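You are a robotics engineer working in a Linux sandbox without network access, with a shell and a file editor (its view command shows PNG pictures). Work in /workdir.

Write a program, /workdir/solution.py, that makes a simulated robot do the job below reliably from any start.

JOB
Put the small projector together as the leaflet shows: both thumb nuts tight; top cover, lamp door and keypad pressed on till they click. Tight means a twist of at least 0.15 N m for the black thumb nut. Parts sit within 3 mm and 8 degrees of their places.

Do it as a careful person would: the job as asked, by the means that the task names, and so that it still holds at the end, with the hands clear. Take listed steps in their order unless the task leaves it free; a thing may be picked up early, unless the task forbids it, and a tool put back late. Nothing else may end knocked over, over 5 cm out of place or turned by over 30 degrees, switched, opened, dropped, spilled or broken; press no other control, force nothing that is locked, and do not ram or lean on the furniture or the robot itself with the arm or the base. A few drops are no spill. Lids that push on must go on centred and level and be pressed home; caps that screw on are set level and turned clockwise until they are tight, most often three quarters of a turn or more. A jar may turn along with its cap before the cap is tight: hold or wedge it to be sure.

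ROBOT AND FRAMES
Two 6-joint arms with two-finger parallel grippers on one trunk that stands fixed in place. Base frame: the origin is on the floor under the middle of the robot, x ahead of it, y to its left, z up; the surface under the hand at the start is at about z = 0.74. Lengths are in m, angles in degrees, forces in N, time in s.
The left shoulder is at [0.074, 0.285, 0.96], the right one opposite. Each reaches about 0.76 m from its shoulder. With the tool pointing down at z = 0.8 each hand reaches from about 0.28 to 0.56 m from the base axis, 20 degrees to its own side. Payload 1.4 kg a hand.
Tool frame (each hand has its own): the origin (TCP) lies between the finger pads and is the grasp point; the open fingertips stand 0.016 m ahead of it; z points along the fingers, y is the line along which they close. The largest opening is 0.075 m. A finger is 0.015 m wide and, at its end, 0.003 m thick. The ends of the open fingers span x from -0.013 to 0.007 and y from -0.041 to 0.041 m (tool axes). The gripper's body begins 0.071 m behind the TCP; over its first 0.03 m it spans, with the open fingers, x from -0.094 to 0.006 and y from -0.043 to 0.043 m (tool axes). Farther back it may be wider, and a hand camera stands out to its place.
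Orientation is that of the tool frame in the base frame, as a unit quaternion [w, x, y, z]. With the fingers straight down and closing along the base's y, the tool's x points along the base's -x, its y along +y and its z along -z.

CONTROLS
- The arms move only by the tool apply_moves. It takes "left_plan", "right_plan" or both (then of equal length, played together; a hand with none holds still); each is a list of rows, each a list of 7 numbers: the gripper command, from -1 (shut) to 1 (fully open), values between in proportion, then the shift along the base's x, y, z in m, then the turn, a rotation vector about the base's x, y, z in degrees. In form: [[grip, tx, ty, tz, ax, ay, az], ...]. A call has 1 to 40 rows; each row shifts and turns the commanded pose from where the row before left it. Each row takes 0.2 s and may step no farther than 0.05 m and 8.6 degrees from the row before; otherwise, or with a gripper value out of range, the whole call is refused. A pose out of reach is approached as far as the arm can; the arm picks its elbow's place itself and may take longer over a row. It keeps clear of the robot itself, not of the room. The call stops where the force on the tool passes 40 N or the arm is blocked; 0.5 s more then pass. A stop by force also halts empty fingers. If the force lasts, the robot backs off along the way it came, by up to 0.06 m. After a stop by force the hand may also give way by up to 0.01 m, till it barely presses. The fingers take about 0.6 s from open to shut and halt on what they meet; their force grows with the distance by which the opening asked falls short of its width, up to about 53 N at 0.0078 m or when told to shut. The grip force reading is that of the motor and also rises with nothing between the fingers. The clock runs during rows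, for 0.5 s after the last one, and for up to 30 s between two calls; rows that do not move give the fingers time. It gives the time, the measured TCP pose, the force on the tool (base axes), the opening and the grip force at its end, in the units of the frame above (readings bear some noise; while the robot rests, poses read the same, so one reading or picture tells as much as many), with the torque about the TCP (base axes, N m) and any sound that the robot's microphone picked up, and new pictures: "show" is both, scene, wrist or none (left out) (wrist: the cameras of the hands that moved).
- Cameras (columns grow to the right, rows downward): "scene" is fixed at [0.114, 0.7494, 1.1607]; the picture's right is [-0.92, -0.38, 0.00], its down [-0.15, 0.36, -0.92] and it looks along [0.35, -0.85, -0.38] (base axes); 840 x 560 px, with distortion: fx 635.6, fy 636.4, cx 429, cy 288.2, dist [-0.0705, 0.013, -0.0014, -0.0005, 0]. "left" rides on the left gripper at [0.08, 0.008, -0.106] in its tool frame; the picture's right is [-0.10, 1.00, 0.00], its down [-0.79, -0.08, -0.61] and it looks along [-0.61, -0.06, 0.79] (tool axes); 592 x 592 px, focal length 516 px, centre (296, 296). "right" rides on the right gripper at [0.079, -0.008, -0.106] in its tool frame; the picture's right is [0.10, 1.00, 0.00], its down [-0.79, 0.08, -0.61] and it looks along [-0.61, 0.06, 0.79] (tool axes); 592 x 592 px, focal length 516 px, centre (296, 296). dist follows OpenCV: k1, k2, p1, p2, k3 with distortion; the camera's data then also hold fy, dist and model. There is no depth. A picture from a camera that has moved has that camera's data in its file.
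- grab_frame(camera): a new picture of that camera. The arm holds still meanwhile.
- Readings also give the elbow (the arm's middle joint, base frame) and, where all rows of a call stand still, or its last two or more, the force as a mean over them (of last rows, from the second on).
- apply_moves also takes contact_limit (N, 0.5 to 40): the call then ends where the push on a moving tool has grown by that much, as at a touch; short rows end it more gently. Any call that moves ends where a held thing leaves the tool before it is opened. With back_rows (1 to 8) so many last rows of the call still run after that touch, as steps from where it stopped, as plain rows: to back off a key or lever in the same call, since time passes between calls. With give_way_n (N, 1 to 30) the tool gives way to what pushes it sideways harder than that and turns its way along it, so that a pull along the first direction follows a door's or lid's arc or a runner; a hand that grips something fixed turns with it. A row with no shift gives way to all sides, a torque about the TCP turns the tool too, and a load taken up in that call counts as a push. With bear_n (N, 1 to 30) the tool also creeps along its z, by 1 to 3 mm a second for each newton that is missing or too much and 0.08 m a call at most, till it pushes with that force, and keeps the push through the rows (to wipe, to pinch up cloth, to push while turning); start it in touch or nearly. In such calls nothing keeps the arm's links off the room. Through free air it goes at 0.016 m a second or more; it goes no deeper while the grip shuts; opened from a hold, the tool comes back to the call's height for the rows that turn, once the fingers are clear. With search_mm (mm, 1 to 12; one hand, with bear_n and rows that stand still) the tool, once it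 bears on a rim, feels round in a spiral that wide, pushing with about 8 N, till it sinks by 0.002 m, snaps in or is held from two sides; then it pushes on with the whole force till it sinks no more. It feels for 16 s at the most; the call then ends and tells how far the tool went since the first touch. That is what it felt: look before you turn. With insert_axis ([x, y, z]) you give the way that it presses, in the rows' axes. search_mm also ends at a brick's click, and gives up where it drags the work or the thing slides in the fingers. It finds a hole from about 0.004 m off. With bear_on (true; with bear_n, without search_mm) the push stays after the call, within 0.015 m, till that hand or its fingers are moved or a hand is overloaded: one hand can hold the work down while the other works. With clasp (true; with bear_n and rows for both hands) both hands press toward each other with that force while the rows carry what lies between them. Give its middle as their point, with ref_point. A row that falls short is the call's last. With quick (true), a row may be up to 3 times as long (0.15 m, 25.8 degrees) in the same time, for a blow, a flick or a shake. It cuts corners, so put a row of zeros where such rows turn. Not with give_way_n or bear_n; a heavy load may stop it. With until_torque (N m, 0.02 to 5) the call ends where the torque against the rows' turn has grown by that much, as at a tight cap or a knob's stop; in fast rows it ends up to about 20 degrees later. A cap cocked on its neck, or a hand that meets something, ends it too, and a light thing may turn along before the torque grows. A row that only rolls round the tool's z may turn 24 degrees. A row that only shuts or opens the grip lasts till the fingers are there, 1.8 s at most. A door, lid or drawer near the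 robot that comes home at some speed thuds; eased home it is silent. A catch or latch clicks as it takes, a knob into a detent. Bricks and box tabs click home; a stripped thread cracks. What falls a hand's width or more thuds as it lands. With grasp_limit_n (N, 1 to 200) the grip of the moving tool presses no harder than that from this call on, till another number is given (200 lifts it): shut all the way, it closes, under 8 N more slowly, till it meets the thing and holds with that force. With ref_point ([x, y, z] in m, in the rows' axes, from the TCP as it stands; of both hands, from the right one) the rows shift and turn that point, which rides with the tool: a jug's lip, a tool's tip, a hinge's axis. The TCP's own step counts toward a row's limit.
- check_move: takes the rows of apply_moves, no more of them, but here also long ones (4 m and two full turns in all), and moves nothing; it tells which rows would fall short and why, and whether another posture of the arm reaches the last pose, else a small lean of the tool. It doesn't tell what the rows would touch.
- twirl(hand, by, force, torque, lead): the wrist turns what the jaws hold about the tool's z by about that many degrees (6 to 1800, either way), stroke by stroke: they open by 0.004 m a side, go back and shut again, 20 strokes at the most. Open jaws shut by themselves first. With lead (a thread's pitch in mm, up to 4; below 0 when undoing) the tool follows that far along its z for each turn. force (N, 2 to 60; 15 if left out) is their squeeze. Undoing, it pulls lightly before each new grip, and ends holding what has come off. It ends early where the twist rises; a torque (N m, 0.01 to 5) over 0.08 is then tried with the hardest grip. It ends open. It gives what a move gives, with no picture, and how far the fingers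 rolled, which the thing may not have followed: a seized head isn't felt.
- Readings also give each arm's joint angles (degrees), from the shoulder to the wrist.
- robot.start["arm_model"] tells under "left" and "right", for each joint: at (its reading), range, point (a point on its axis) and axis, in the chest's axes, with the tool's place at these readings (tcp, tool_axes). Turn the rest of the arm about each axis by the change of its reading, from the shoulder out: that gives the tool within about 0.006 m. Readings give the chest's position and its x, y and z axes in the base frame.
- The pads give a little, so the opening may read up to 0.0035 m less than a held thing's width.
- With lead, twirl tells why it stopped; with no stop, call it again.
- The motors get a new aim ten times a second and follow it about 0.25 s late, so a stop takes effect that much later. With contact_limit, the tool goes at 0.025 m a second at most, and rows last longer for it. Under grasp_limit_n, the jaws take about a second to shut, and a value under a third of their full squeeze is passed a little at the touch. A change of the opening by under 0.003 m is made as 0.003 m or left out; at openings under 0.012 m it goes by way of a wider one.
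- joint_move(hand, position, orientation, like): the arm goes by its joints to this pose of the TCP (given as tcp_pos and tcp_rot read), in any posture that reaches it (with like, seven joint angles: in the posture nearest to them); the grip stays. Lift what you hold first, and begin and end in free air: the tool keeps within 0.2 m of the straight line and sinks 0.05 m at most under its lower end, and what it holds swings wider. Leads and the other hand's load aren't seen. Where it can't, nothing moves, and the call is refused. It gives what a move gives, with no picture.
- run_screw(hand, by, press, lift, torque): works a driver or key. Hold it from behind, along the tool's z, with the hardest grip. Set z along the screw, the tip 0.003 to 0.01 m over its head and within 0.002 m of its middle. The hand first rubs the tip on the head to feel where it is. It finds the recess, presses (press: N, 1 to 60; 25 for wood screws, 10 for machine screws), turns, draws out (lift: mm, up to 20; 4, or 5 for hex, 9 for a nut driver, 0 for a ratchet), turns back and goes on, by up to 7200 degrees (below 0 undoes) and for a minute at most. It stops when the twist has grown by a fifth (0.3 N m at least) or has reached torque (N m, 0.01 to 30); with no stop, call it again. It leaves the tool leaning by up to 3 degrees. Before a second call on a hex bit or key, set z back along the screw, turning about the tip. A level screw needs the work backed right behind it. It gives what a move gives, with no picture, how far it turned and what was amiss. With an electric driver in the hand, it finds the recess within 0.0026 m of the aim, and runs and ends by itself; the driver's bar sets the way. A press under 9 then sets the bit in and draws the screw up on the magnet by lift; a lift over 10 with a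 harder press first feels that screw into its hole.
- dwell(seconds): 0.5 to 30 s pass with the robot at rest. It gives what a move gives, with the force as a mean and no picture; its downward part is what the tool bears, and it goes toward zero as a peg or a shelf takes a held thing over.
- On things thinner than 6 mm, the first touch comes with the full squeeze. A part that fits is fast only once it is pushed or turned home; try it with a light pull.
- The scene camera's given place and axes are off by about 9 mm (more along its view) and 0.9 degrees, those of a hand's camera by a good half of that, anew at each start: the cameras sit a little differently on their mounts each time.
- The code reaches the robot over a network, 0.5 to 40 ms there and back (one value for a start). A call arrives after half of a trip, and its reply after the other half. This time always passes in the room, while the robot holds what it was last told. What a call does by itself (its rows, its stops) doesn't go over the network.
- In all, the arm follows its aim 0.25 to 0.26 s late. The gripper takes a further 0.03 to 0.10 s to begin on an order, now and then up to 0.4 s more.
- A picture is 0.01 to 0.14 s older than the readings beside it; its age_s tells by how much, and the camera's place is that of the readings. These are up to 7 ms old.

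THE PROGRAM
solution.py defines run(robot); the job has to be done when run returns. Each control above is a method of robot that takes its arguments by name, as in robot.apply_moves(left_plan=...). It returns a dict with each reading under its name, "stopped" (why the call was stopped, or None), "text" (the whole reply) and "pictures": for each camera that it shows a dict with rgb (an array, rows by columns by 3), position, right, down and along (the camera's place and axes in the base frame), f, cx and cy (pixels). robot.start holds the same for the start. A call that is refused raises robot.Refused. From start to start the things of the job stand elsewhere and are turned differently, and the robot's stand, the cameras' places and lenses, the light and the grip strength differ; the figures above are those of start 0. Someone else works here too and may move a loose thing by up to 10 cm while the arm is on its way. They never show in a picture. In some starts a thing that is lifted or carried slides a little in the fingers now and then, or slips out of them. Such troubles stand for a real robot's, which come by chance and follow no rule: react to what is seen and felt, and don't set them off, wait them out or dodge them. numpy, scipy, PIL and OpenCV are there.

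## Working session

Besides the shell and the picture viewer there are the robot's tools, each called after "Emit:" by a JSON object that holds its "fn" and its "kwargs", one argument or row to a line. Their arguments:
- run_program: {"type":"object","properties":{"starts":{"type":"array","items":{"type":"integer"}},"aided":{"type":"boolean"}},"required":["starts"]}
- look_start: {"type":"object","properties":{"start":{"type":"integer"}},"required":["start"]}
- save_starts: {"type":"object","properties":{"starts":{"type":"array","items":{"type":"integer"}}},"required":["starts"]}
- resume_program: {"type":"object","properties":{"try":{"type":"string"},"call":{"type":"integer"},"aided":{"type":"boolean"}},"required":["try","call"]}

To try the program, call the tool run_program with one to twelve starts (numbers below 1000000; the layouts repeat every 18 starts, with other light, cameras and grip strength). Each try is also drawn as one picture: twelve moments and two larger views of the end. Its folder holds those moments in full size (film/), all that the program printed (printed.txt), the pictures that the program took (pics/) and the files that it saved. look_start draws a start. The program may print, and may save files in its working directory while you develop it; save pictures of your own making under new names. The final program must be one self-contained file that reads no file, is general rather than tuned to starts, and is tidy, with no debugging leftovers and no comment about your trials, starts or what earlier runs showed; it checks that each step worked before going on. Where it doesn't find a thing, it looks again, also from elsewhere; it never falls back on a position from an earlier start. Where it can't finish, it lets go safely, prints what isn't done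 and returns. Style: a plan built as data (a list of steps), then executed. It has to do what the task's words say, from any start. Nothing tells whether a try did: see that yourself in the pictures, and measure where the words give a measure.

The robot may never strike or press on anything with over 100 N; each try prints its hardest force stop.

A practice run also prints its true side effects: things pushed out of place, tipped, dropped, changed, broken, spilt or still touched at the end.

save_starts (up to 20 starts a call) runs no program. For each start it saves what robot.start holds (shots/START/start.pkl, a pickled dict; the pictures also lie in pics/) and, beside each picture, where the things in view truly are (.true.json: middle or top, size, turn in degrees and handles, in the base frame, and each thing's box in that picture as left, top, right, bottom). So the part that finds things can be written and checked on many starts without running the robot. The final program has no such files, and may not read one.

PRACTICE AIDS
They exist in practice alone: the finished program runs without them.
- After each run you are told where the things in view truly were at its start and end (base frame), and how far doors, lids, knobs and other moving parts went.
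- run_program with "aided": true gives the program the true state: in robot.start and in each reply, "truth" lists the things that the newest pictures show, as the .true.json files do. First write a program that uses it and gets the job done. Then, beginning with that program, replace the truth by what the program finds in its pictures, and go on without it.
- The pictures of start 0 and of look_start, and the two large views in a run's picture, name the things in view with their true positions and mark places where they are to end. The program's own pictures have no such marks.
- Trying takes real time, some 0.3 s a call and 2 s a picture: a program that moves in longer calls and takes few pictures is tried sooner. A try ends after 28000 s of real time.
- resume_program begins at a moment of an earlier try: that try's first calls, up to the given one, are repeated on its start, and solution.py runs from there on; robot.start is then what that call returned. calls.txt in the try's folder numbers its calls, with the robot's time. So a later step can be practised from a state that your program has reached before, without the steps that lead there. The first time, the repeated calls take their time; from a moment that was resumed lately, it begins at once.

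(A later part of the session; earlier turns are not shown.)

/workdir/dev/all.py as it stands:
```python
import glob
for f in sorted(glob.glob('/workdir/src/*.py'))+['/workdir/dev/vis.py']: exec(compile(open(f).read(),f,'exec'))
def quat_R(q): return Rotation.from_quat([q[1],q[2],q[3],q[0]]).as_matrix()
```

```bash
cd /workdir && cat src/d_fit.py; sed -n 1,147p src/a_geom.py; cat dev/det3.py dev/det5.py dev/show.py
```

```text
# ------------------------------------------------- fitting models to pictures

BENCH = 0.74
TABLE_COLOUR = np.array([92.0, 125.0, 166.0])
SIDE_LIGHT = np.array([0.58, 0.6, 0.64])
TO_OPPONENT = np.array([[1 / 3, 1 / 3, 1 / 3], [1.0, -1.0, 0.0], [0.0, -1.0, 1.0]]).T


def disc(radius):
    return cv2.getStructuringElement(cv2.MORPH_ELLIPSE, (2 * radius + 1, 2 * radius + 1))


def lit(colours, up):
    """Colours of faces whose normals point upward by so much."""
    return colours * (SIDE_LIGHT + (1 - SIDE_LIGHT) * np.clip(up, -0.5, 1)[:, None])


class View:
    """A hand camera's picture, with the camera's pose and the fingers that hide part of it."""

    def __init__(self, picture, camera, fingers=(), gain=None):
        self.f, self.centre = picture["f"], np.array([picture["cx"], picture["cy"]]) - 0.5
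        self.camera, self.fingers = camera, list(fingers)
        self.raw = cv2.GaussianBlur(np.asarray(picture["rgb"], np.float32), (0, 0), 0.7)
        self.size = self.raw.shape[1::-1]
        self.gain = self.balance(np.ones(3) if gain is None else gain)
        self.rgb = (self.raw * self.gain).astype(np.float32)
        self.opponent = (self.rgb @ TO_OPPONENT).astype(np.float32)

    def balance(self, otherwise):
        """Gains that give the bench its usual colour."""
        pixels = self.raw[::4, ::4].reshape(-1, 3) + 1
        r, g, b = pixels.T
        bench = (g > 45) & (r < 0.87 * g) & (r > 0.45 * g) & (b > 1.1 * g) & (b < 1.6 * g)
        if bench.sum() < 400:
            return otherwise
        shades = pixels[bench]
        brighter = shades[:, 1] >= np.percentile(shades[:, 1], 25)
        return TABLE_COLOUR / np.median(shades[brighter], 0)

    def pixels(self, points):
        """Pixels of points given in the camera's frame."""
        return points[:, :2] / np.maximum(points[:, 2:], 1e-3) * self.f + self.centre

    def project(self, points):
        return self.pixels(carry(inv(self.camera), np.atleast_2d(points)))

    def on_level(self, pixels, z):
        ways = np.c_[(np.atleast_2d(pixels) - self.centre) / self.f, np.ones(len(np.atleast_2d(pixels)))]
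        ways = ways @ self.camera[:3, :3].T
        reach = (z - self.camera[2, 3]) / np.minimum(ways[:, 2], -0.05)
        return self.camera[:3, 3] + ways * reach[:, None]

    def inside(self, pixels, margin=0.0):
        return np.all((pixels >= margin) & (pixels <= np.array(self.size) - 1 - margin), 1)

    def sample(self, image, pixels):
        grid = pixels.astype(np.float32)
        return cv2.remap(image, grid[..., 0], grid[..., 1], cv2.INTER_LINEAR, borderMode=cv2.BORDER_REPLICATE)

    def cover(self, scene, margin=0):
        """A mask of the pixels that a scene covers."""
        mask = np.zeros(self.size[::-1], np.uint8)
        for shape, T in scene:
            spots = np.clip(self.project(carry(T, shape.corners)), -4000, 4000).astype(np.int32)
            for corners in np.split(spots, shape.starts[1:]):
                cv2.fillConvexPoly(mask, cv2.convexHull(corners), 1)
        return cv2.dilate(mask, disc(margin)) > 0

    def hidden(self):
        """The pixels that the hand takes up."""
        mask = self.cover(self.fingers, 6)
        mask[int(0.8 * len(mask)):] = True
        return mask

    def bare(self):
        """For each pixel, how much it looks like the bench, in the light or in a shadow."""
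        r, g, b = np.log(cv2.GaussianBlur(self.rgb, (0, 0), 1.2) / TABLE_COLOUR + 0.01).transpose(2, 0, 1)
        off = ((r - g) / 0.15) ** 2 + ((b - g) / 0.11) ** 2 + ((g + 0.2) / 0.6) ** 4
        return (1 / (1 + off ** 3)).astype(np.float32)

    def without_colours(self):
        lean = copy.copy(self)
        lean.raw = lean.rgb = lean.opponent = None
        return lean

    def draw(self, pixels, scene):
        """Depth, scene index, face and colour that the scene shows at these pixels."""
        rays = (pixels - self.centre) / self.f
        depth, thing, face = np.full(len(rays), 9.0), np.full(len(rays), -1), np.full(len(rays), -1)
        colour = np.tile(TABLE_COLOUR * 0.88, (len(rays), 1))
        back = inv(self.camera)
        for index, (shape, T) in enumerate(scene):
            faces = shape.cast(back @ T, rays, depth)
            hit = faces >= 0
            thing[hit], face[hit] = index, faces[hit]
            colour[hit] = lit(shape.colours[faces[hit]], shape.normals[faces[hit]] @ T[2, :3])
        return depth, thing, face, colour


class Outline:
    """The points on a thing's edges that a view should show, and what the picture has near them."""

    def __init__(self, view, shape, T, others=(), most=900):
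        self.view = view
        local = inv(view.camera) @ T
        e = shape.edge_points
        sight = e[:, :3] - inv(local)[:3, 3]
        front1, front2 = np.sum(sight * e[:, 6:9], 1) < 0, np.sum(sight * e[:, 9:12], 1) < 0
        rim = front1 != front2
        seen = carry(local, e[:, :3])
        keep = (rim | (front1 & front2 & (e[:, 12] == 0))) & (seen[:, 2] > 0.03) & view.inside(view.pixels(seen), 4)
        keep = np.flatnonzero(keep)
        if len(keep) > 3 * most:
            keep = keep[np.linspace(0, len(keep) - 1, 3 * most).astype(int)]
        e, sight, rim, seen = e[keep], sight[keep], rim[keep], seen[keep]
        across = np.cross(sight, e[:, 3:6])
        across /= np.linalg.norm(across, axis=1)[:, None] + 1e-12
        n1, n2, bevel = e[:, 6:9], e[:, 9:12], e[:, 13:14] * (1 - e[:, 12:13])
        across *= np.where(np.sum(across * (n1 + n2), 1) < 0, -1, 1)[:, None]
        normal = (across @ local[:3, :3].T)[:, :2]
        normal /= np.linalg.norm(normal, axis=1)[:, None] + 1e-12
        spots = view.pixels(seen)
        n = len(spots)
        scene = [(shape, T), *others, *view.fingers]
        probes = np.vstack([spots + normal * step for step in (-0.6, 0.6, -2.0, 2.0)])
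        depth, thing, face, colour = (a.reshape(4, n, *a.shape[1:]) for a in view.draw(probes, scene))
        own = (thing == 0) & (shape.owner[face * (thing == 0)] == e[:, 15])
        good = (own[0] | own[1]) & (depth[:2].min(0) > seen[:, 2] - 0.002)
        good &= ~((thing[2:] > 0) & (depth[2:] < seen[:, 2])).any(0)
        self.inner, self.outer = colour[2] @ TO_OPPONENT, colour[3] @ TO_OPPONENT
        contrast = np.linalg.norm(self.outer - self.inner, axis=1)
        good &= (contrast > 14) & (np.abs(colour[0] - colour[2]).max(1) + np.abs(colour[1] - colour[3]).max(1) < 25)
        nearer = np.where((np.sum(across * n1, 1) < np.sum(across * n2, 1))[:, None], n1, n2)
        points = e[:, :3] - bevel * np.where(rim[:, None], nearer, (n1 + n2) / 2)
        good = np.flatnonzero(good)
        if len(good) > most:
            good = good[np.linspace(0, len(good) - 1, most).astype(int)]
        self.points, self.normal, self.solid = points[good], normal[good], e[good, 15].astype(int)
        self.inner, self.outer = self.inner[good], self.outer[good]
        self.trust = e[good, 14] * np.clip(contrast[good] / 50, 0.3, 1) * np.where(rim[good] | (bevel[good, 0] == 0), 1, 0.4)
        self.spots = view.pixels(carry(local, self.points))

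    def __len__(self):
        return len(self.points)

    def search(self, reach):
        """Rates each place within reach pixels across each edge, and keeps the best few."""
        steps = np.arange(-reach - 3, reach + 3.01, 0.5)
        along = self.normal[:, ::-1] * (-1, 1)
        line = self.spots[:, None] + self.normal[:, None] * steps[:, None]
        shades = sum(self.view.sample(self.view.opponent, line + along[:, None] * k) for k in (-1.2, 0, 1.2)) / 3
        wanted = self.outer - self.inner
        contrast = np.linalg.norm(wanted, axis=1)[:, None]
        level = np.einsum("nsc,nc->ns", shades, wanted / contrast)
        slope = level[:, 4:] - level[:, :-4]
        before, after = shades[:, 1:-11], shades[:, 11:-1]
        step = after - before
        rise = level[:, 11:-1] - level[:, 1:-11]
        likeness = np.clip(rise / (np.linalg.norm(step, axis=2) + 2), 0, 1) ** 2
        weights = np.array([0.5, 1.0, 1.0])
        off = sum(np.sum(((found - due[:, None]) * weights) ** 2, 2) for found, due in ((before, self.inner), (after, self.outer)))
        middle = slope[:, 4:-4]
        quality = np.clip(middle / (0.3 * contrast + 3), 0, 1) * likeness / (1 + off / 60 ** 2)
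        left, right = slope[:, 3:-5], slope[:, 5:-3]
        quality *= (middle >= left) & (middle > right)
        best = np.argsort(-quality, 1)[:, :4]
        pick = lambda a: np.take_along_axis(a, best, 1)
        bend = np.minimum(pick(left + right - 2 * middle), -1e-6)
        self.found = steps[6:-6][best] + np.clip(0.25 * pick(left - right) / bend, -0.25, 0.25)
        self.quality = pick(quality)

    def misses(self, local, spread):
        """For a pose in the camera: pixels to the matching edges, their weights, the points, the slopes."""
        seen = carry(local, self.points)
        moved = np.sum((self.view.pixels(seen) - self.spots) * self.normal, 1)
        miss = self.found - moved[:, None]
        weight = self.quality / (1 + (miss / spread) ** 2) ** 2
        best = weight.argmax(1)
        rows = np.arange(len(best))
        slopes = np.c_[self.normal, -np.sum(self.normal * seen[:, :2], 1) / seen[:, 2]] * (self.view.f / seen[:, 2:])
        return miss[rows, best], weight[rows, best] * self.trust, seen, slopes

    def best_shift(self, reach):
        """The shift in the picture that puts the most points on edges."""
        grid = np.mgrid[-reach:reach + 1, -reach:reach + 1].reshape(2, -1).T
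        grid = grid[np.hypot(*grid.T) <= reach]
        steps = np.arange(-reach, reach + 1)
        table = (self.quality[:, :, None] / (1 + ((self.found[:, :, None] - steps) / 2.0) ** 2)).max(1)
        index = np.rint(self.normal @ grid.T).astype(int) + reach
        votes = self.trust @ np.take_along_axis(table, index, 1)
        return grid[np.argmax(votes * (1 - 0.1 * np.sum(grid ** 2, 1) / reach ** 2))]


class Fit:
    """A fitted pose, with the share of edge points that matched and the information of the picture."""

    def __init__(self, T, share=0.0, count=0, information=None):
        self.T, self.share, self.count = T, share, count
        self.information = np.zeros((6, 6)) if information is None else information


def twist(T, reference):
    """Shift (mm) and turn (degrees) that take the reference pose to T."""
    return np.r_[(T[:3, 3] - reference[:3, 3]) * 1000, turn_of(T[:3, :3] @ reference[:3, :3].T)]


def twisted(T, by):
    return pose(T[:3, 3] + by[:3] / 1000, turn(by[3:]) @ T[:3, :3])


def belief(shift, turning, axes=np.eye(3)):
    """Information matrix of spreads in mm and degrees along and about the given axes."""
    spreads = np.r_[np.ones(3) * shift, np.ones(3) * turning]
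    frame = np.kron(np.eye(2), axes)
    return frame @ np.diag(spreads ** -2.0) @ frame.T


def fit_pose(view, shape, T, prior, others=(), reach=14, expected=None):
    """Moves a thing's model from pose T onto its edges in the picture."""
    expected = T if expected is None else expected
    back, R = inv(view.camera), view.camera[:3, :3]
    result = Fit(T)
    for span, spreads in ((reach, (5, 4, 3, 3, 2)), (7, (3, 2, 2, 1.5)), (4, (1.5, 1, 1, 1))):
        if span > reach:
            continue
        outline = Outline(view, shape, T, others)
        if len(outline) < 12:
            return Fit(T)
        outline.search(span)
        if span > 7:
            shift = outline.best_shift(span)
            depth = carry(back @ T, outline.points)[:, 2].mean()
            T = shifted(T, R @ np.r_[shift * depth / view.f, 0])
        noise = 0.5 * np.sqrt(max(1.0, outline.trust.sum() / 25))
        for spread in spreads:
            miss, weight, seen, slopes = outline.misses(back @ T, spread)
            slopes = slopes @ R.T
            arms = carry(view.camera, seen) - T[:3, 3]
            J = np.c_[slopes / 1000, np.radians(np.cross(arms, slopes))]
            information = (J.T * weight) @ J / noise ** 2
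            pull = (J.T * weight) @ miss / noise ** 2 - prior @ twist(T, expected)
            T = twisted(T, np.linalg.solve(information + prior, pull))
        miss, weight = outline.misses(back @ T, 2.5)[:2]
        matched = np.clip(weight / outline.trust / 0.35, 0, 1) * (np.abs(miss) < 1.8)
        result = Fit(T, float(matched @ outline.trust / outline.trust.sum()), len(outline), information)
    return result

import collections
import copy
import functools

import numpy as np
import cv2
from scipy.spatial.transform import Rotation


# ---------------------------------------------------------------- geometry

def turn(vector):
    """Rotation matrix of a rotation vector in degrees."""
    return cv2.Rodrigues(np.radians(np.asarray(vector, float)))[0]


def turn_of(matrix):
    """Rotation vector in degrees of a rotation matrix or a pose."""
    return Rotation.from_matrix(matrix[:3, :3]).as_rotvec(degrees=True)


def rx(a):
    c, s = np.cos(np.radians(a)), np.sin(np.radians(a))
    return np.array([[1, 0, 0], [0, c, -s], [0, s, c]])


def ry(a):
    c, s = np.cos(np.radians(a)), np.sin(np.radians(a))
    return np.array([[c, 0, s], [0, 1, 0], [-s, 0, c]])


def rz(a):
    c, s = np.cos(np.radians(a)), np.sin(np.radians(a))
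    return np.array([[c, -s, 0], [s, c, 0], [0, 0, 1]])


def pose(p=(0, 0, 0), R=np.eye(3)):
    T = np.eye(4)
    T[:3, :3], T[:3, 3] = R, p
    return T


def flat(x, y, z, yaw=0.0):
    return pose((x, y, z), rz(yaw))


def inv(T):
    return pose(-T[:3, :3].T @ T[:3, 3], T[:3, :3].T)


def carry(T, points):
    return np.asarray(points, float) @ T[:3, :3].T + T[:3, 3]


def shifted(T, by):
    return pose(T[:3, 3] + by, T[:3, :3])


def raised(T, by):
    return shifted(T, (0, 0, by))


def yaw_of(T):
    return np.degrees(np.arctan2(T[1, 0] - T[0, 1], T[0, 0] + T[1, 1]))


def lean_of(T):
    return np.degrees(np.arccos(np.clip(T[2, 2], -1, 1)))


def wrap(angle, period=360.0):
    return (angle + period / 2) % period - period / 2


def length(v):
    return float(np.linalg.norm(v))


def gap_between(A, B):
    """Distance and angle between two poses."""
    return length(A[:3, 3] - B[:3, 3]), length(turn_of(A[:3, :3] @ B[:3, :3].T))


def blend(A, B, t):
    R = turn(t * turn_of(B[:3, :3] @ A[:3, :3].T)) @ A[:3, :3]
    return pose(A[:3, 3] + t * (B[:3, 3] - A[:3, 3]), R)


# -------------------------------------------------------------- kinematics

SIDES = {"left": 1, "right": -1}
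UPPER_ARM, FOREARM, FOREARM_RISE = 0.264, 0.245, 0.06
SHOULDER_OUT, WRIST_LINK, HAND_LENGTH, HAND_OFFSET = 0.02, 0.074, 0.1663, 0.044
JOINT_LOW = np.array([-148.0, -88, 2, -88, 2, -118])
JOINT_HIGH = np.array([173.0, 118, 175, 88, 178, 118])
TOOL_IN_WRIST = np.array([[0.0, 0, 1], [0, 1, 0], [-1, 0, 0]])
DOWN = np.diag([-1.0, 1, -1])


def shoulder(side):
    return np.array([0.06, 0.3 * side, 0.96])


def posture_of(side, T):
    """A tool pose, or an array of them, as heading, wrist radius, wrist height, pitch, swing and roll."""
    x, y, z, p = np.moveaxis(T[..., :3, :], (-1, -2), (0, 1))
    w = [p[k] - HAND_LENGTH * z[k] - HAND_OFFSET * x[k] - shoulder(side)[k] for k in range(3)]
    heading = np.arctan2(w[1], w[0])
    c, s = np.cos(heading), np.sin(heading)
    pitch = np.arctan2(-z[2], c * z[0] + s * z[1])
    swing = np.arcsin(np.clip(c * z[1] - s * z[0], -1, 1))
    ahead, aside, cp, sp = c * y[0] + s * y[1], c * y[1] - s * y[0], np.cos(pitch), np.sin(pitch)
    roll = np.arctan2(sp * ahead + cp * y[2], np.cos(swing) * aside + np.sin(swing) * (sp * y[2] - cp * ahead))
    radius = np.hypot(w[0], w[1]) - SHOULDER_OUT - WRIST_LINK * cp
    return np.array([np.degrees(heading), radius, w[2] + WRIST_LINK * sp, *np.degrees([pitch, swing, roll])])


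def pose_of(side, posture):
    heading, radius, height, pitch, swing, roll = posture
    R = rz(heading)
    p = shoulder(side) + R @ (radius + SHOULDER_OUT, 0, height)
    R = R @ ry(pitch)
    p = p + R[:, 0] * WRIST_LINK
    R = R @ rz(swing) @ rx(roll)
    return pose(p + R @ (HAND_LENGTH, 0, -HAND_OFFSET), R @ TOOL_IN_WRIST)


def joints_of(side, T):
    return joints_at(side, posture_of(side, T))


def joints_at(side, posture):
    """Joint angles for a posture, with the arm straight where it is out of reach."""
    heading, radius, height, pitch, swing, roll = posture
    fore = np.hypot(FOREARM, FOREARM_RISE)
    cosine = np.clip((radius ** 2 + height ** 2 - UPPER_ARM ** 2 - fore ** 2) / (2 * UPPER_ARM * fore), -1, 1)
    bend = np.arccos(cosine)
    lift = np.degrees(np.arctan2(radius, height) - np.arctan2(fore * np.sin(bend), UPPER_ARM + fore * cosine))
    elbow = np.degrees(bend + np.arctan2(FOREARM_RISE, FOREARM))
    return np.array([-side * heading, lift, elbow, pitch - lift - elbow + 90, 90 + side * swing, -side * roll])


def tool_of(side, q):
    wrist = ry(q[1]) @ (0, 0, UPPER_ARM) + ry(q[1] + q[2] - 90) @ (FOREARM, 0, FOREARM_RISE)
    return pose_of(side, (-side * q[0], wrist[0], wrist[2], q[1] + q[2] + q[3] - 90,
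                          side * (q[4] - 90), -side * q[5]))

# replay of logged surveys through Scout.scan
exec(open('/workdir/dev/sv.py').read().split("if __name__=='__main__' and")[0])
V='-v' in sys.argv
def replay(s):
    d=survey_log(s)
    class R:
        start=pickle.load(open(f'/workdir/shots/{s}/start.pkl','rb'))
        def grab_frame(camera): return dict(pictures={camera:R.l['pic']})
    j=Scout(R); views=[]; t0=time.time(); truth={}; j.all=[]
    for i,l in enumerate(d['log']):
        a=j.arms[l['hand']]; R.l=l; a.opening=l['opening']; a.read=l['read']
        for t in l['truth'] or []: truth[(t['name'],tuple(t['centre']))]=t
        if i<2: a.go=lambda *x:None; a.find_fingers(); continue
        t1=time.time(); c=j.scan(a); views.append(j.view.without_colours()); j.all.append((j.view,c))
        if V: print(i,l['hand'],'%.1fs'%(time.time()-t1),' '.join(f'{t.name}:{t.merit:.2f}' for t in c))
    j.ground_all(); j.chart(views); j.truth=true_poses(list(truth.values())); j.cpu=time.time()-t0
    return j
def judge(s,j):
    w=j.world; pairs=[]
    for t in w.known():
        c=[T for n,T in j.truth.items() if n.split()[0]==t.sort]
        if c: pairs.append((t,min(c,key=lambda T:gap_between(T,t.T)[0])))
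    good=[(t,T) for t,T in pairs if gap_between(T,t.T)[0]<.05 and lean_of(t.T)<45]
    A=np.array([t.T[:2,3] for t,T in good]);B=np.array([T[:2,3] for t,T in good]); a,b=A-A.mean(0),B-B.mean(0)
    ang=np.degrees(np.arctan2((a[:,0]*b[:,1]-a[:,1]*b[:,0]).sum(),(a*b).sum())); M=flat(*B.mean(0),0,ang)@flat(*-A.mean(0),0)
    out=[]
    for t,T in pairs:
        e=twist(M@t.T,T); y=wrap(e[5],360/t.kind.symmetry) if t.kind.symmetry<ROUND else 0
        if length(e[:2])>2.5 or abs(e[2])>1.2 or abs(y)>2.5 or lean_of(t.T)>1.5: out.append(f'{t.name} {e[:3].round(0)} y{y:.0f} lean{lean_of(t.T):.0f}')
    print(s,'cpu %.0f'%j.cpu,'missing',[t.name for t in j.missing()],'shift',((B-A).mean(0)*1000).round(0),round(ang,1),'facing',[round(float(w[n].facing),2) for n in TWO_FACED],'| '+'; '.join(out))
def chart(j):
    b=j.bench; im=np.dstack([(b.room()>0)*150,(b.votes[0]>0)*60,b.top*60]).astype(np.uint8)
    for t in j.world.known():
        x,y=b.cells(carry(t.T,t.shape.corners)); cv2.polylines(im,[cv2.convexHull(np.c_[y,x].astype(np.int32))],True,(255,255,255))
    return im[::-1,::-1].copy()
if sys.argv[0].endswith('det3.py'):
    ims=[]
    for s in [a for a in sys.argv[1:] if a[0]!='-']:
        j=replay(s); judge(s,j); ims.append(chart(j)); cv2.imwrite(f'/workdir/v/chart{s}.png',ims[-1])
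# shows the logged views of a survey with what was found in them
exec(open('/workdir/dev/det3.py').read().split("if sys.argv[0]")[0])
s=sys.argv[1]; j=replay(s); ims=[]
for i in map(int,sys.argv[2:]):
    v,c=j.all[i-2]; v.camera=v.eye.camera(v.read)
    ims.append(overlay(v,[(t.shape,t.T) for t in c if t.known],zoom=1))
sheet('/workdir/v/s.jpg',ims,3,sys.argv[2:])
# show.py run i j k ... : overlays of the believed poses on logged pictures
exec(open('/workdir/dev/all.py').read())
import glob
def load(run):
    r,_,st=str(run).partition('.'); return pickle.load(open(glob.glob(f'/workdir/runs/{int(r):03d}_start{st or "*"}/log.pkl')[0],'rb'))
def view_of(l):
    v=View(dict(rgb=cv2.imdecode(l['jpg'],1),f=l['f'],cx=l['centre'][0]+.5,cy=l['centre'][1]+.5),l['cam'],[(gripper_shape(l['opening'],.8),l['tool'])])
    v.raw=cv2.imdecode(l['jpg'],1).astype(np.float32); v.rgb=(v.raw*v.gain).astype(np.float32); v.opponent=(v.rgb@TO_OPPONENT).astype(np.float32); return v
def items_of(l): return {n:(Shape(case_solids(min(12,l['parts']))) if n=='case' and l.get('parts') else KINDS[n.split()[0]].shape,T) for n,T in l['things'].items() if n!='leaflet'}
if __name__=='__main__':
    a=[x for x in sys.argv[2:] if x[0]!='-']; o=dict(x[1:].split('=') for x in sys.argv[2:] if x[0]=='-')
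    L=load(sys.argv[1]); ims=[]; box_=eval(o.get('box','(0,0,592,440)'))
    for i in a:
        if ':' in i: L=load(i.split(':')[0]); i=i.split(':')[1]
        l=L[int(i.rstrip('r'))]; ims.append(overlay(view_of(l),[] if i[-1]=='r' else list(items_of(l).values()),box_=box_,zoom=float(o.get('z',1.3))))
    sheet('/workdir/v/s.jpg',ims,int(o.get('c',2)),a)
```

```bash
cd /workdir && ls runs | tail -8; grep -h -A200 'STEP 18' runs/021_start2/trace.txt | grep -v 'see#' | cut -c1-190 | head -90
```

```text
020_start6
020_start8
020_start9
021_start0
021_start10
021_start2
021_start5
022_start5
1618.4 STEP 18 put on the top cover call 879
1618.4   PICK cover left at [690.7 136.7] tilt 32 w 33
1625.9     settled [-0.4  0.7 -0.3  0.2 -0.3  0.4] 2s
1627.6     descended [-1.3  0.5  0.2  0.3 -0.1  0.4]
1628.6     closed 32.6 50.4
1629.7   SET cover [520. 312.] -135
1637.6     settled [ 0.1  0.   0.1 -0.3 -0.1  0.2] 3s
1638.8     descended [-0.4 -0.1 -0.6 -0.3 -0.1  0.2]
1641.7   PICK cover left at [520.  312.1] tilt 10 w 27
1649.8     settled [ 0.4  0.4  1.4  0.3 -0.3 -0.1] 3s
1650.7     descended [ 0.6  0.1  0.5  0.2 -0.3 -0. ]
1651.8     closed 26.6 49.9
1652.8   INSERT cover left tilt 9
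1655.0       ! apply_moves {} {'stopped': 'stopped in row 3 (left hand): the held thing left the tool; the commanded pose is now the measured one'}
1655.0   TROUBLE stopped in row 3 (left hand): the held thing left the tool; the commanded pose is now the measured one
1655.0   RECOVER None
1657.9   FIND cover
1659.8     scan#181 left cover:3.2 | missing 0
1659.8   PICK cover left at [516.1 296.5] tilt 10 w 27
1668.1     settled [-0.9  0.  -2.1  0.   0.3  0. ] 3s
1669.8     descended [-0.3 -0.4  0.8 -0.1  0.3 -0. ]
1670.7     closed 26.6 50.5
1671.7   INSERT cover left tilt 10
1685.2     settled [-0.6 -0.1 -1.   0.4 -0.   0.1] 3s
1696.5     settled [-0.2  0.4 -0.7  0.2  0.1  0. ] 11s
1704.0     stirred [-0.3  0.4  3.5] -> [-0.1  1.8 -0.9  0.9  0.4 -0. ] 2.0
1704.0     felt True [-0.1  1.8  1.3  0.9  0.4 -0. ] [2.7, -3.0, 2.0]
1707.8     seated [ 0.8 -0.4  1.2  0.2 -0.1  0. ]
1707.8 STEP 19 press the top cover home call 939
1723.0     settled [-0.2  1.3 -0.6 -0.1 -0.2 -0. ] 4s
1726.0       ! apply_moves {} {'heard': 'snap'}
1727.2     pushed True [-0.8 -1.9 -0.4 -0.1  0.8  0. ]
1729.2 STEP 20 put in the keypad call 951
1729.2   PICK keypad right at [400.9  78.3] tilt -0 w 49
1739.3     settled [-0.5 -1.1 -1.9 -0.2 -0.1 -0.2] 7s
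1741.0     descended [-0.5 -0.4  1.6  0.1 -0.2 -0. ]
1742.2     closed 48.0 44.0
1743.1   SET keypad [400.  72.] 60
1748.8     settled [-0.9 -0.1 -0.7 -0.   0.1  0.2] 4s
1750.7     descended [-0.4  0.3 -1.5  0.1  0.1  0.1]
1754.2   PICK keypad right at [397.1  70.5] tilt 10 w 31
1761.8     settled [-0.7 -0.4 -0.  -0.   0.2 -0.2] 3s
1762.7     descended [-0.3  0.5  1.1  0.2  0.  -0.2]
1763.9     closed 30.1 42.2
1765.2   SET keypad [ 448. -576.] 60
1777.5     settled [ 0.7 -0.1  2.2  0.1 -0.3  0.3] 3s
1779.3     descended [ 0.6  0.3 -1.6 -0.1 -0.2  0.4]
1782.2   PICK keypad right at [ 447.3 -576.5] tilt -0 w 31
1792.9     settled [ 0.5  0.3  0.7 -0.2 -0.1  0. ] 4s
1793.8     descended [ 0.3  1.   0.7 -0.2 -0.2  0. ]
1795.0     closed 30.1 43.4
1795.7   INSERT keypad right tilt 0
1805.2     settled [-0.3 -0.2 -0.2  0.1 -0.2 -0.2] 5s
1807.2     settled [-0.1  0.   0.2  0.1 -0.1 -0.2] 2s
1814.5     stirred [0.6 0.9 1.2] -> [1.2 0.7 1.3 0.5 0.5 0.2] 4.2
1821.9     pushed False [ 0.9  0.7  2.8  0.1 -0.   0.1]
1821.9     felt False [ 0.2  0.   1.2  0.1  0.3 -0.1] [-0.2, 0.9, 0.3]
1834.8     settled [ 0.   0.5 -0.   0.3 -0.  -0.2] 11s
1843.8     pushed False [ 0.2  0.6 -0.3  0.4 -0.1  0. ]
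1843.8     felt False [ 0.2  0.1 -0.4  0.4  0.1 -0.1] [0.2, 0.5, 2.3]
1852.2     settled [-0.1 -0.3  0.4  0.   0.   0. ] 7s
1861.1     pushed False [ 0.6  0.3  1.7  0.6 -0.1  0.2]
1861.1     felt False [0.2 1.  1.5 0.4 0.1 0.3] [-1.5, -0.9, -0.1]
1874.1     settled [ 0.5  0.2  0.9 -0.  -0.1 -0.2] 11s
1878.1       ! apply_moves {} {'heard': 'snap'}
1879.2       ! apply_moves {} {'heard': 'pop'}
1879.2     pushed True [ 0.9 -1.1 -1.3 -0.1  0.3  0.1]
1879.2     felt True [ 0.9 -1.1 -1.3 -0.1  0.3  0.1] [-4.9, -2.6, 2.0]
1881.0       ! apply_moves {} {'heard': 'snap'}
1882.8 STEP 21 press the keypad home call 1070
1882.8 STEP 22 put on the lamp door call 1070
1882.8   PICK door left at [412.3 158.6] tilt 0 w 7
1897.3     settled [ 0.5 -0.6  0.2 -0.3  0.3  0. ] 3s
1898.2     descended [ 0.1  0.2 -0.4 -0.2  0.3  0. ]
1899.4     closed 6.2 44.9
1900.2   SET door [424.  96.] 165
1905.3     settled [ 0.4 -0.1  1.3 -0.  -0.3 -0.2] 3s
1906.5     descended [-0.7  1.2 -0.8 -0.  -0.1 -0.2]
1909.8   PICK door right at [425.2  94.6] tilt -10 w 7
1927.0     settled [-0.4 -0.2 -0.8  0.2  0.2  0.2] 5s
1928.7     descended [-0.1  0.1  0.9  0.3  0.   0.1]
1929.8     closed 5.9 54.5
1930.6   INSERT door right tilt -11
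1942.8     settled [-0.4 -0.1  0.2 -0.  -0.2 -0.2] 4s
1954.0     settled [ 0.4 -0.3 -0.4 -0.  -0.1 -0.3] 11s
1958.8       ! apply_moves {} {'heard': 'snap'}
1960.2     pushed True [-0.3 -0.2  0.3  0.8  0.5  0. ]
1960.2     felt True [-0.3 -0.2  0.3  0.8  0.5  0. ] [-7.9, -0.7, 0.2]
1963.8 STEP 23 press the lamp door home call 1121
1963.8 STEP 99 take the hands clear call 1121
```

```bash
cd /workdir && grep -h -A70 'STEP 14' runs/021_start2/trace.txt | grep -v 'see#' | cut -c1-170 | head -56
```

```text
 851.6 STEP 14 put on the first thumb nut call 535
 851.6   PICK nut 1 right at [ 376.1 -503.3] tilt -0 w 22
 864.5     settled [ 0.1 -0.7 -0.4  0.1  0.2 -0.2] 5s
 866.2     descended [-0.7 -0.2 -0.7 -0.2  0.1 -0.1]
 867.6     closed 21.1 27.1
 868.3   INSERT nut 1 right tilt 0
 877.0     settled [-0.5 -0.7 -1.5  0.1  0.3  0.1] 5s
 885.3     settled [-0.2  0.1 -0.3 -0.1  0.  -0.2] 8s
 892.5     stirred [ 0.9 -0.1 -1.8] -> [ 1.1 -0.2 -1.5  0.   0.5  0.2] 2.8
 892.5     could be True [ 0.7  0.1 -1.3] [0.3 0.2 0.5]
 892.5     felt True [1.  0.  4.3 0.2 0.8 0.1] [3.6, 2.8, 2.8]
 895.4     stroke 60 False [ 0.  -1.3 -2.  -0.   0.6  0. ] 5.9 0.04 20.9
 898.8     seated [-0.5 -0.3 -1.5  0.6 -0.8  0. ]
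 898.8 STEP 15 tighten the first thumb nut call 566
 909.8     settled [ 0.2 -0.5 -1.1 -0.4  0.2 -0. ] 2s
 916.6     stroke 215 False [-0.1 -2.6 -2.2 -0.1  0.4  0. ] 4.7 -0.06 21.6
 922.7     settled [ 0.  -1.  -1.  -0.3  0.5 -0.2] 2s
 929.3     stroke 215 False [ 0.  -0.7 -1.8 -0.3  0.5  0. ] 5.3 0.04 22.0
 935.4     settled [-0.4 -0.5 -1.7 -0.4  0.4 -0.2] 2s
 942.8     stroke 215 False [-0.3 -1.9 -2.3  0.1  0.3  0. ] 6.3 0.06 21.8
 949.2     settled [-0.1 -0.7 -1.2 -0.7  0.5  0.1] 2s
 957.1     stroke 214 False [ 0.5 -1.  -1.8 -0.1  0.2  0. ] 6.6 0.08 20.9
 963.2     settled [ 0.2 -0.4 -1.1 -0.4  0.5  0.2] 2s
 971.6     stroke 215 False [ 0.5 -1.4 -2.2  0.3  0.3  0. ] 5.7 0.0 21.6
 977.7     settled [-0.2 -0.3 -1.7 -0.4  0.4  0. ] 2s
 985.5     stroke 215 False [-0.  -1.5 -1.7  0.1  0.4  0. ] 6.4 0.06 22.0
 991.6     settled [-0.4 -0.  -1.7 -0.5  0.5  0.1] 2s
 998.7     stroke 215 False [-0.7 -0.7 -2.8  0.2  0.4  0. ] 6.4 0.08 21.3
1004.8     settled [-0.2  1.  -1.  -0.5  0.5 -0.1] 2s
1013.2     stroke 215 False [-0.2 -0.7 -2.1  0.1  0.3  0. ] 4.9 0.07 20.9
1019.4     settled [ 0.6  0.3 -1.6 -0.4  0.4  0.2] 2s
1027.4     stroke 215 False [ 0.  -1.  -2.1  0.2  0.4  0. ] 5.2 0.01 21.6
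1033.6     settled [ 1.  -0.  -1.6 -0.5  0.4  0.2] 2s
1041.0     stroke 214 False [-0.  -1.4 -4.4 -0.2  0.1  0. ] 4.6 0.11 22.0
1047.2     settled [ 0.6  0.  -2.6 -0.4  0.4  0.1] 2s
1053.5     stroke 214 False [-0.6 -1.4 -7.5 -0.4  0.4  0. ] 3.2 0.17 22.0
1059.5     settled [ 0.8 -0.5 -2.1 -0.4  0.4 -0.2] 2s
1066.2     stroke 213 False [-2.5  5.1 -6.9  1.   0.3  0. ] 2.6 0.14 22.2
1074.0     settled [ 0.2  0.3  1.1 -0.1 -0.  -0. ] 4s
1079.9     stroke 212 False [-4.4 11.4 -7.6  1.9  1.2  0. ] 2.8 0.14 21.6
1086.2     settled [ 0.  -0.3 -0.1  0.2 -0.   0.1] 2s
1093.0     stroke 213 False [-3.9 10.5 -7.8  1.3  1.2  0. ] 2.2 0.17 21.6
1099.1     settled [-0.1 -0.5  0.3  0.1 -0.1 -0.2] 2s
1106.1       ! apply_moves {'until_torque': 0.12, 'grasp_limit_n': 21, 'quick': True} {'stopped': 'stopped in row 18 (right hand): the held thing left the tool; the comma
1106.1   TROUBLE the fingers lost the thumb nut
1106.1   RECOVER None
1121.0     settled [-0.5 -0.9 -1.1 -0.1  0.3  0.1] 4s
1128.2       ! apply_moves {'until_torque': 0.12, 'grasp_limit_n': 21, 'quick': True} {'stopped': 'stopped in row 18 (right hand): the held thing left the tool; the comma
1128.2   TROUBLE the fingers lost the thumb nut
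```

```bash
cd /workdir && cat src/b_solids.py; cat dev/dry.py dev/lay.py
```

```text
# ------------------------------------------------------------ solid models

class Solid:
    """A convex body between two rings of corners; given in mm, kept in m."""

    def __init__(self, first, second, colour, bevel=0.0, trust=1.0):
        first, second = np.asarray(first, float), np.asarray(second, float)
        n = len(first)
        self.corners = np.vstack([first, second]) / 1000
        sides = np.cross(np.roll(second, -1, 0) - first, np.roll(first, -1, 0) - second)
        ends = [np.cross(ring, np.roll(ring, -1, 0)).sum(0) for ring in (first, second)]
        normals = np.vstack([sides, ends])
        middles = np.vstack([(first + np.roll(second, -1, 0)) / 2, first.mean(0), second.mean(0)])
        normals *= np.sign(np.sum(normals * (middles - self.corners.mean(0) * 1000), 1))[:, None]
        self.normals = normals / np.linalg.norm(normals, axis=1)[:, None]
        self.offsets = (self.corners @ self.normals.T).max(0)
        self.colour, self.bevel, self.trust = colour, bevel / 1000, trust
        after = [(i + 1) % n for i in range(n)]
        self.edges = [(i + n * k, after[i] + n * k, i, n + k, False) for k in (0, 1) for i in range(n)]
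        self.edges += [(after[i], after[i] + n, i, after[i], n > 8) for i in range(n)]


def span_of(value):
    return sorted(value) if np.ndim(value) else (-value, value)


def prism(outline, span, colour, axis=2, bevel=0.0, trust=1.0):
    return Solid(*(np.insert(np.asarray(outline, float), axis, end, 1) for end in span_of(span)), colour, bevel, trust)


def rectangle(x, y, z):
    (x0, x1), (y0, y1) = span_of(x), span_of(y)
    return [(x0, y0, z), (x1, y0, z), (x1, y1, z), (x0, y1, z)]


def box(x, y, z, colour, bevel=0.0, trust=1.0):
    return Solid(*(rectangle(x, y, end) for end in span_of(z)), colour, bevel, trust)


def rod(centre, radius, span, colour, axis=2, bevel=0.0, trust=1.0, n=20):
    angles = np.arange(n) * 2 * np.pi / n
    radius = radius * 2 / (1 + np.cos(np.pi / n))
    return prism(np.c_[np.cos(angles), np.sin(angles)] * radius + centre, span, colour, axis, bevel, trust)


class Shape:
    """A thing made of solids, with points along its edges."""

    def __init__(self, solids, spacing=1.2):
        self.solids = solids
        corners = np.vstack([s.corners for s in solids])
        self.low, self.high = corners.min(0), corners.max(0)
        self.corners = corners
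        self.starts = np.cumsum([0] + [len(s.corners) for s in solids])[:-1]
        self.first_face = np.cumsum([0] + [len(s.normals) for s in solids])
        self.normals = np.vstack([s.normals for s in solids])
        self.colours = np.vstack([np.tile(s.colour, (len(s.normals), 1)) for s in solids]).astype(float)
        self.owner = np.repeat(np.arange(len(solids)), np.diff(self.first_face))
        rows = []
        for index, s in enumerate(solids):
            for a, b, f, g, smooth in s.edges if s.trust else ():
                along = s.corners[b] - s.corners[a]
                size = length(along) * 1000
                if size < 0.3:
                    continue
                n = max(1, int(size / spacing))
                for t in (np.arange(n) + 0.5) / n:
                    rows.append([*(s.corners[a] + t * along), *(along / length(along)), *s.normals[f],
                                 *s.normals[g], smooth, s.bevel, s.trust, index])
        self.edge_points = np.array(rows).reshape(-1, 16)

    def cast(self, T, rays, depth):
        """Faces that rays (x/z, y/z) of a camera meet nearer than depth, which is updated."""
        faces = np.full(len(rays), -1)
        seen = carry(T, self.corners)
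        if seen[:, 2].max() < 0.01:
            return faces
        spots = seen[:, :2] / np.maximum(seen[:, 2:], 1e-3)
        low, high = np.minimum.reduceat(spots, self.starts), np.maximum.reduceat(spots, self.starts)
        near = np.flatnonzero(np.all((rays >= low.min(0)) & (rays <= high.max(0)), 1))
        if not len(near):
            return faces
        u, v = rays[near].T
        ways, eye = np.c_[u, v, np.ones(len(u))] @ T[:3, :3], inv(T)[:3, 3]
        for index, s in enumerate(self.solids):
            (u0, v0), (u1, v1) = low[index], high[index]
            k = np.flatnonzero((u >= u0) & (u <= u1) & (v >= v0) & (v <= v1))
            if not len(k):
                continue
            slope = s.normals @ ways[k].T + 1e-12
            t = (s.offsets - s.normals @ eye)[:, None] / slope
            entry = np.where(slope < 0, t, -np.inf)
            face, enter = entry.argmax(0), entry.max(0)
            hit = (enter < np.where(slope > 0, t, np.inf).min(0)) & (enter > 0) & (enter < depth[near[k]])
            depth[near[k[hit]]] = enter[hit]
            faces[near[k[hit]]] = self.first_face[index] + face[hit]
        return faces

# planner only: all layouts, perfect execution
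exec(open('dev/lay.py').read().split("if __name__")[0])
class FA:
    def __init__(s,h,w): s.hand=h; s.side=SIDES[h]; s.eye=w.eyes[h]
class FJ: pass
def make(s):
    j=FJ(); m=pose([.08,0,-.106],np.array([[0,1,0],[-.79,0,-.61],[-.61,0,.79]]).T); m=pose(m[:3,3],turn(turn_of(m)))
    j.world=w=Map({h:m for h in SIDES}); j.arms={h:FA(h,w) for h in SIDES}; j.bench=Bench()
    tr=layout(s); P=true_poses(tr)
    for t in tr:
        if t['name']=='exhaust fan' and t['tilt']>45: P['fan']=flat(*t['centre'],t['yaw'])@pose((0,0,0),rx(90))@flat(0,0,-.025)
    for n,T in P.items(): w.put(w[n],T,np.ones(6))
    near=min(P['holder'][0,3]-.075,min(carry(T,w[n].shape.corners)[:,0].min() for n,T in P.items())-.01); g=j.bench.points
    j.bench.bare[(g[...,0]>near)&(g[...,0]<near+.42)&(np.abs(g[...,1])<.7)]=1
    for n,y in(('keypad',0.1),('door',0.35)):
        room=j.bench.room([(t.shape,t.T) for t in w.known()]); d=np.hypot(g[...,0]-near-.05,g[...,1]-y)+9*(room<.05); p=g[np.unravel_index(d.argmin(),d.shape)]
        w.put(w[n],flat(*p,BENCH,37*s),np.ones(6))
    return j
def move(j,t,goals,final,reserved=()):
    out=''
    for hop in range(4):
        r=Route(j,t,goals,final,reserved); arm,g,start,c=r.first_grip()
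        if arm is None: return out+' FAIL'
        T,isgoal,c2=r.destination(arm,g); out+=f' {arm.hand[0]}{tilt_of(start@g.G):.0f}' + (f'({c:.1f})' if hop==0 else '')
        j.world.put(t,T,np.ones(6))
        if isgoal or reserved: return out
    return out+' LOOP'
for s in map(int,sys.argv[1:]):
    t0=time.time(); j=make(s); w=j.world; case=w['case']; T=best_case_place(j)
    print('==',s,'case',case.T[:2,3],round(yaw_of(case.T)),'->',T[:2,3],round(yaw_of(T)),'%.1fs'%(time.time()-t0)); out=[]
    if gap_between(T,case.T)[0]>1e-6:
        for t in w.known(case):
            if in_the_way(t,T): out.append('*'+t.name+move(j,t,copies(t.sort,T@SEATS[t.name].in_case),lambda a,P:seat_cost(a,t.sort,P),seated_scene(T,t.name)))
        out.append('case'+move(j,case,T[None],bench_cost))
    for n,seat in SEATS.items():
        t=w[n]; out.append(n+move(j,t,copies(t.sort,case.T@seat.in_case),lambda a,P:seat_cost(a,t.sort,P))); w.put(t,case.T@seat.in_case,np.ones(6),case); t.fitted=True
    print('  ',' | '.join(out),'%.1fs'%(time.time()-t0),flush=True)
exec(open('dev/all.py').read()); exec(open('dev/aid.py').read())
import json
def layout(s):
    tr={}
    for c in ('scene','left','right'):
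        for t in json.load(open(f'shots/{s}/pics/000_{c}.true.json'))['things']: tr[(t['name'],tuple(t['centre']))]=t
    return list(tr.values())
if __name__=='__main__':
    ims=[]
    for s in range(18):
        k=330; im=np.full((int(.72*k),int(1.4*k),3),255,np.uint8)
        px=lambda p:(int((0.7-p[1])*k),int((0.86-p[0])*k))
        for side in(1,-1):
            for r,c in((.49,(0,160,0)),(.57,(0,200,200)),(.675,(0,0,255))): cv2.circle(im,px((.06,.3*side)),int(r*k),c,1,cv2.LINE_AA)
        for n,T in true_poses(layout(s)).items():
            sh=KINDS[n.split()[0]].shape
            hull=cv2.convexHull(np.array([px(p) for p in carry(T,sh.corners)]))
            cv2.fillConvexPoly(im,hull,{'case':(120,120,120),'cover':(220,200,200),'holder':(200,220,200)}.get(n,(200,100,0))) if n!='holder' else cv2.polylines(im,[hull],True,(0,0,0))
            cv2.putText(im,n[:2],px(T[:3,3]),0,.35,(0,0,0))
        cv2.rectangle(im,(0,0),im.shape[1::-1],(0,0,0)); ims.append(im)
    sheet('v/lay.png',ims,4,list(range(18)))
```

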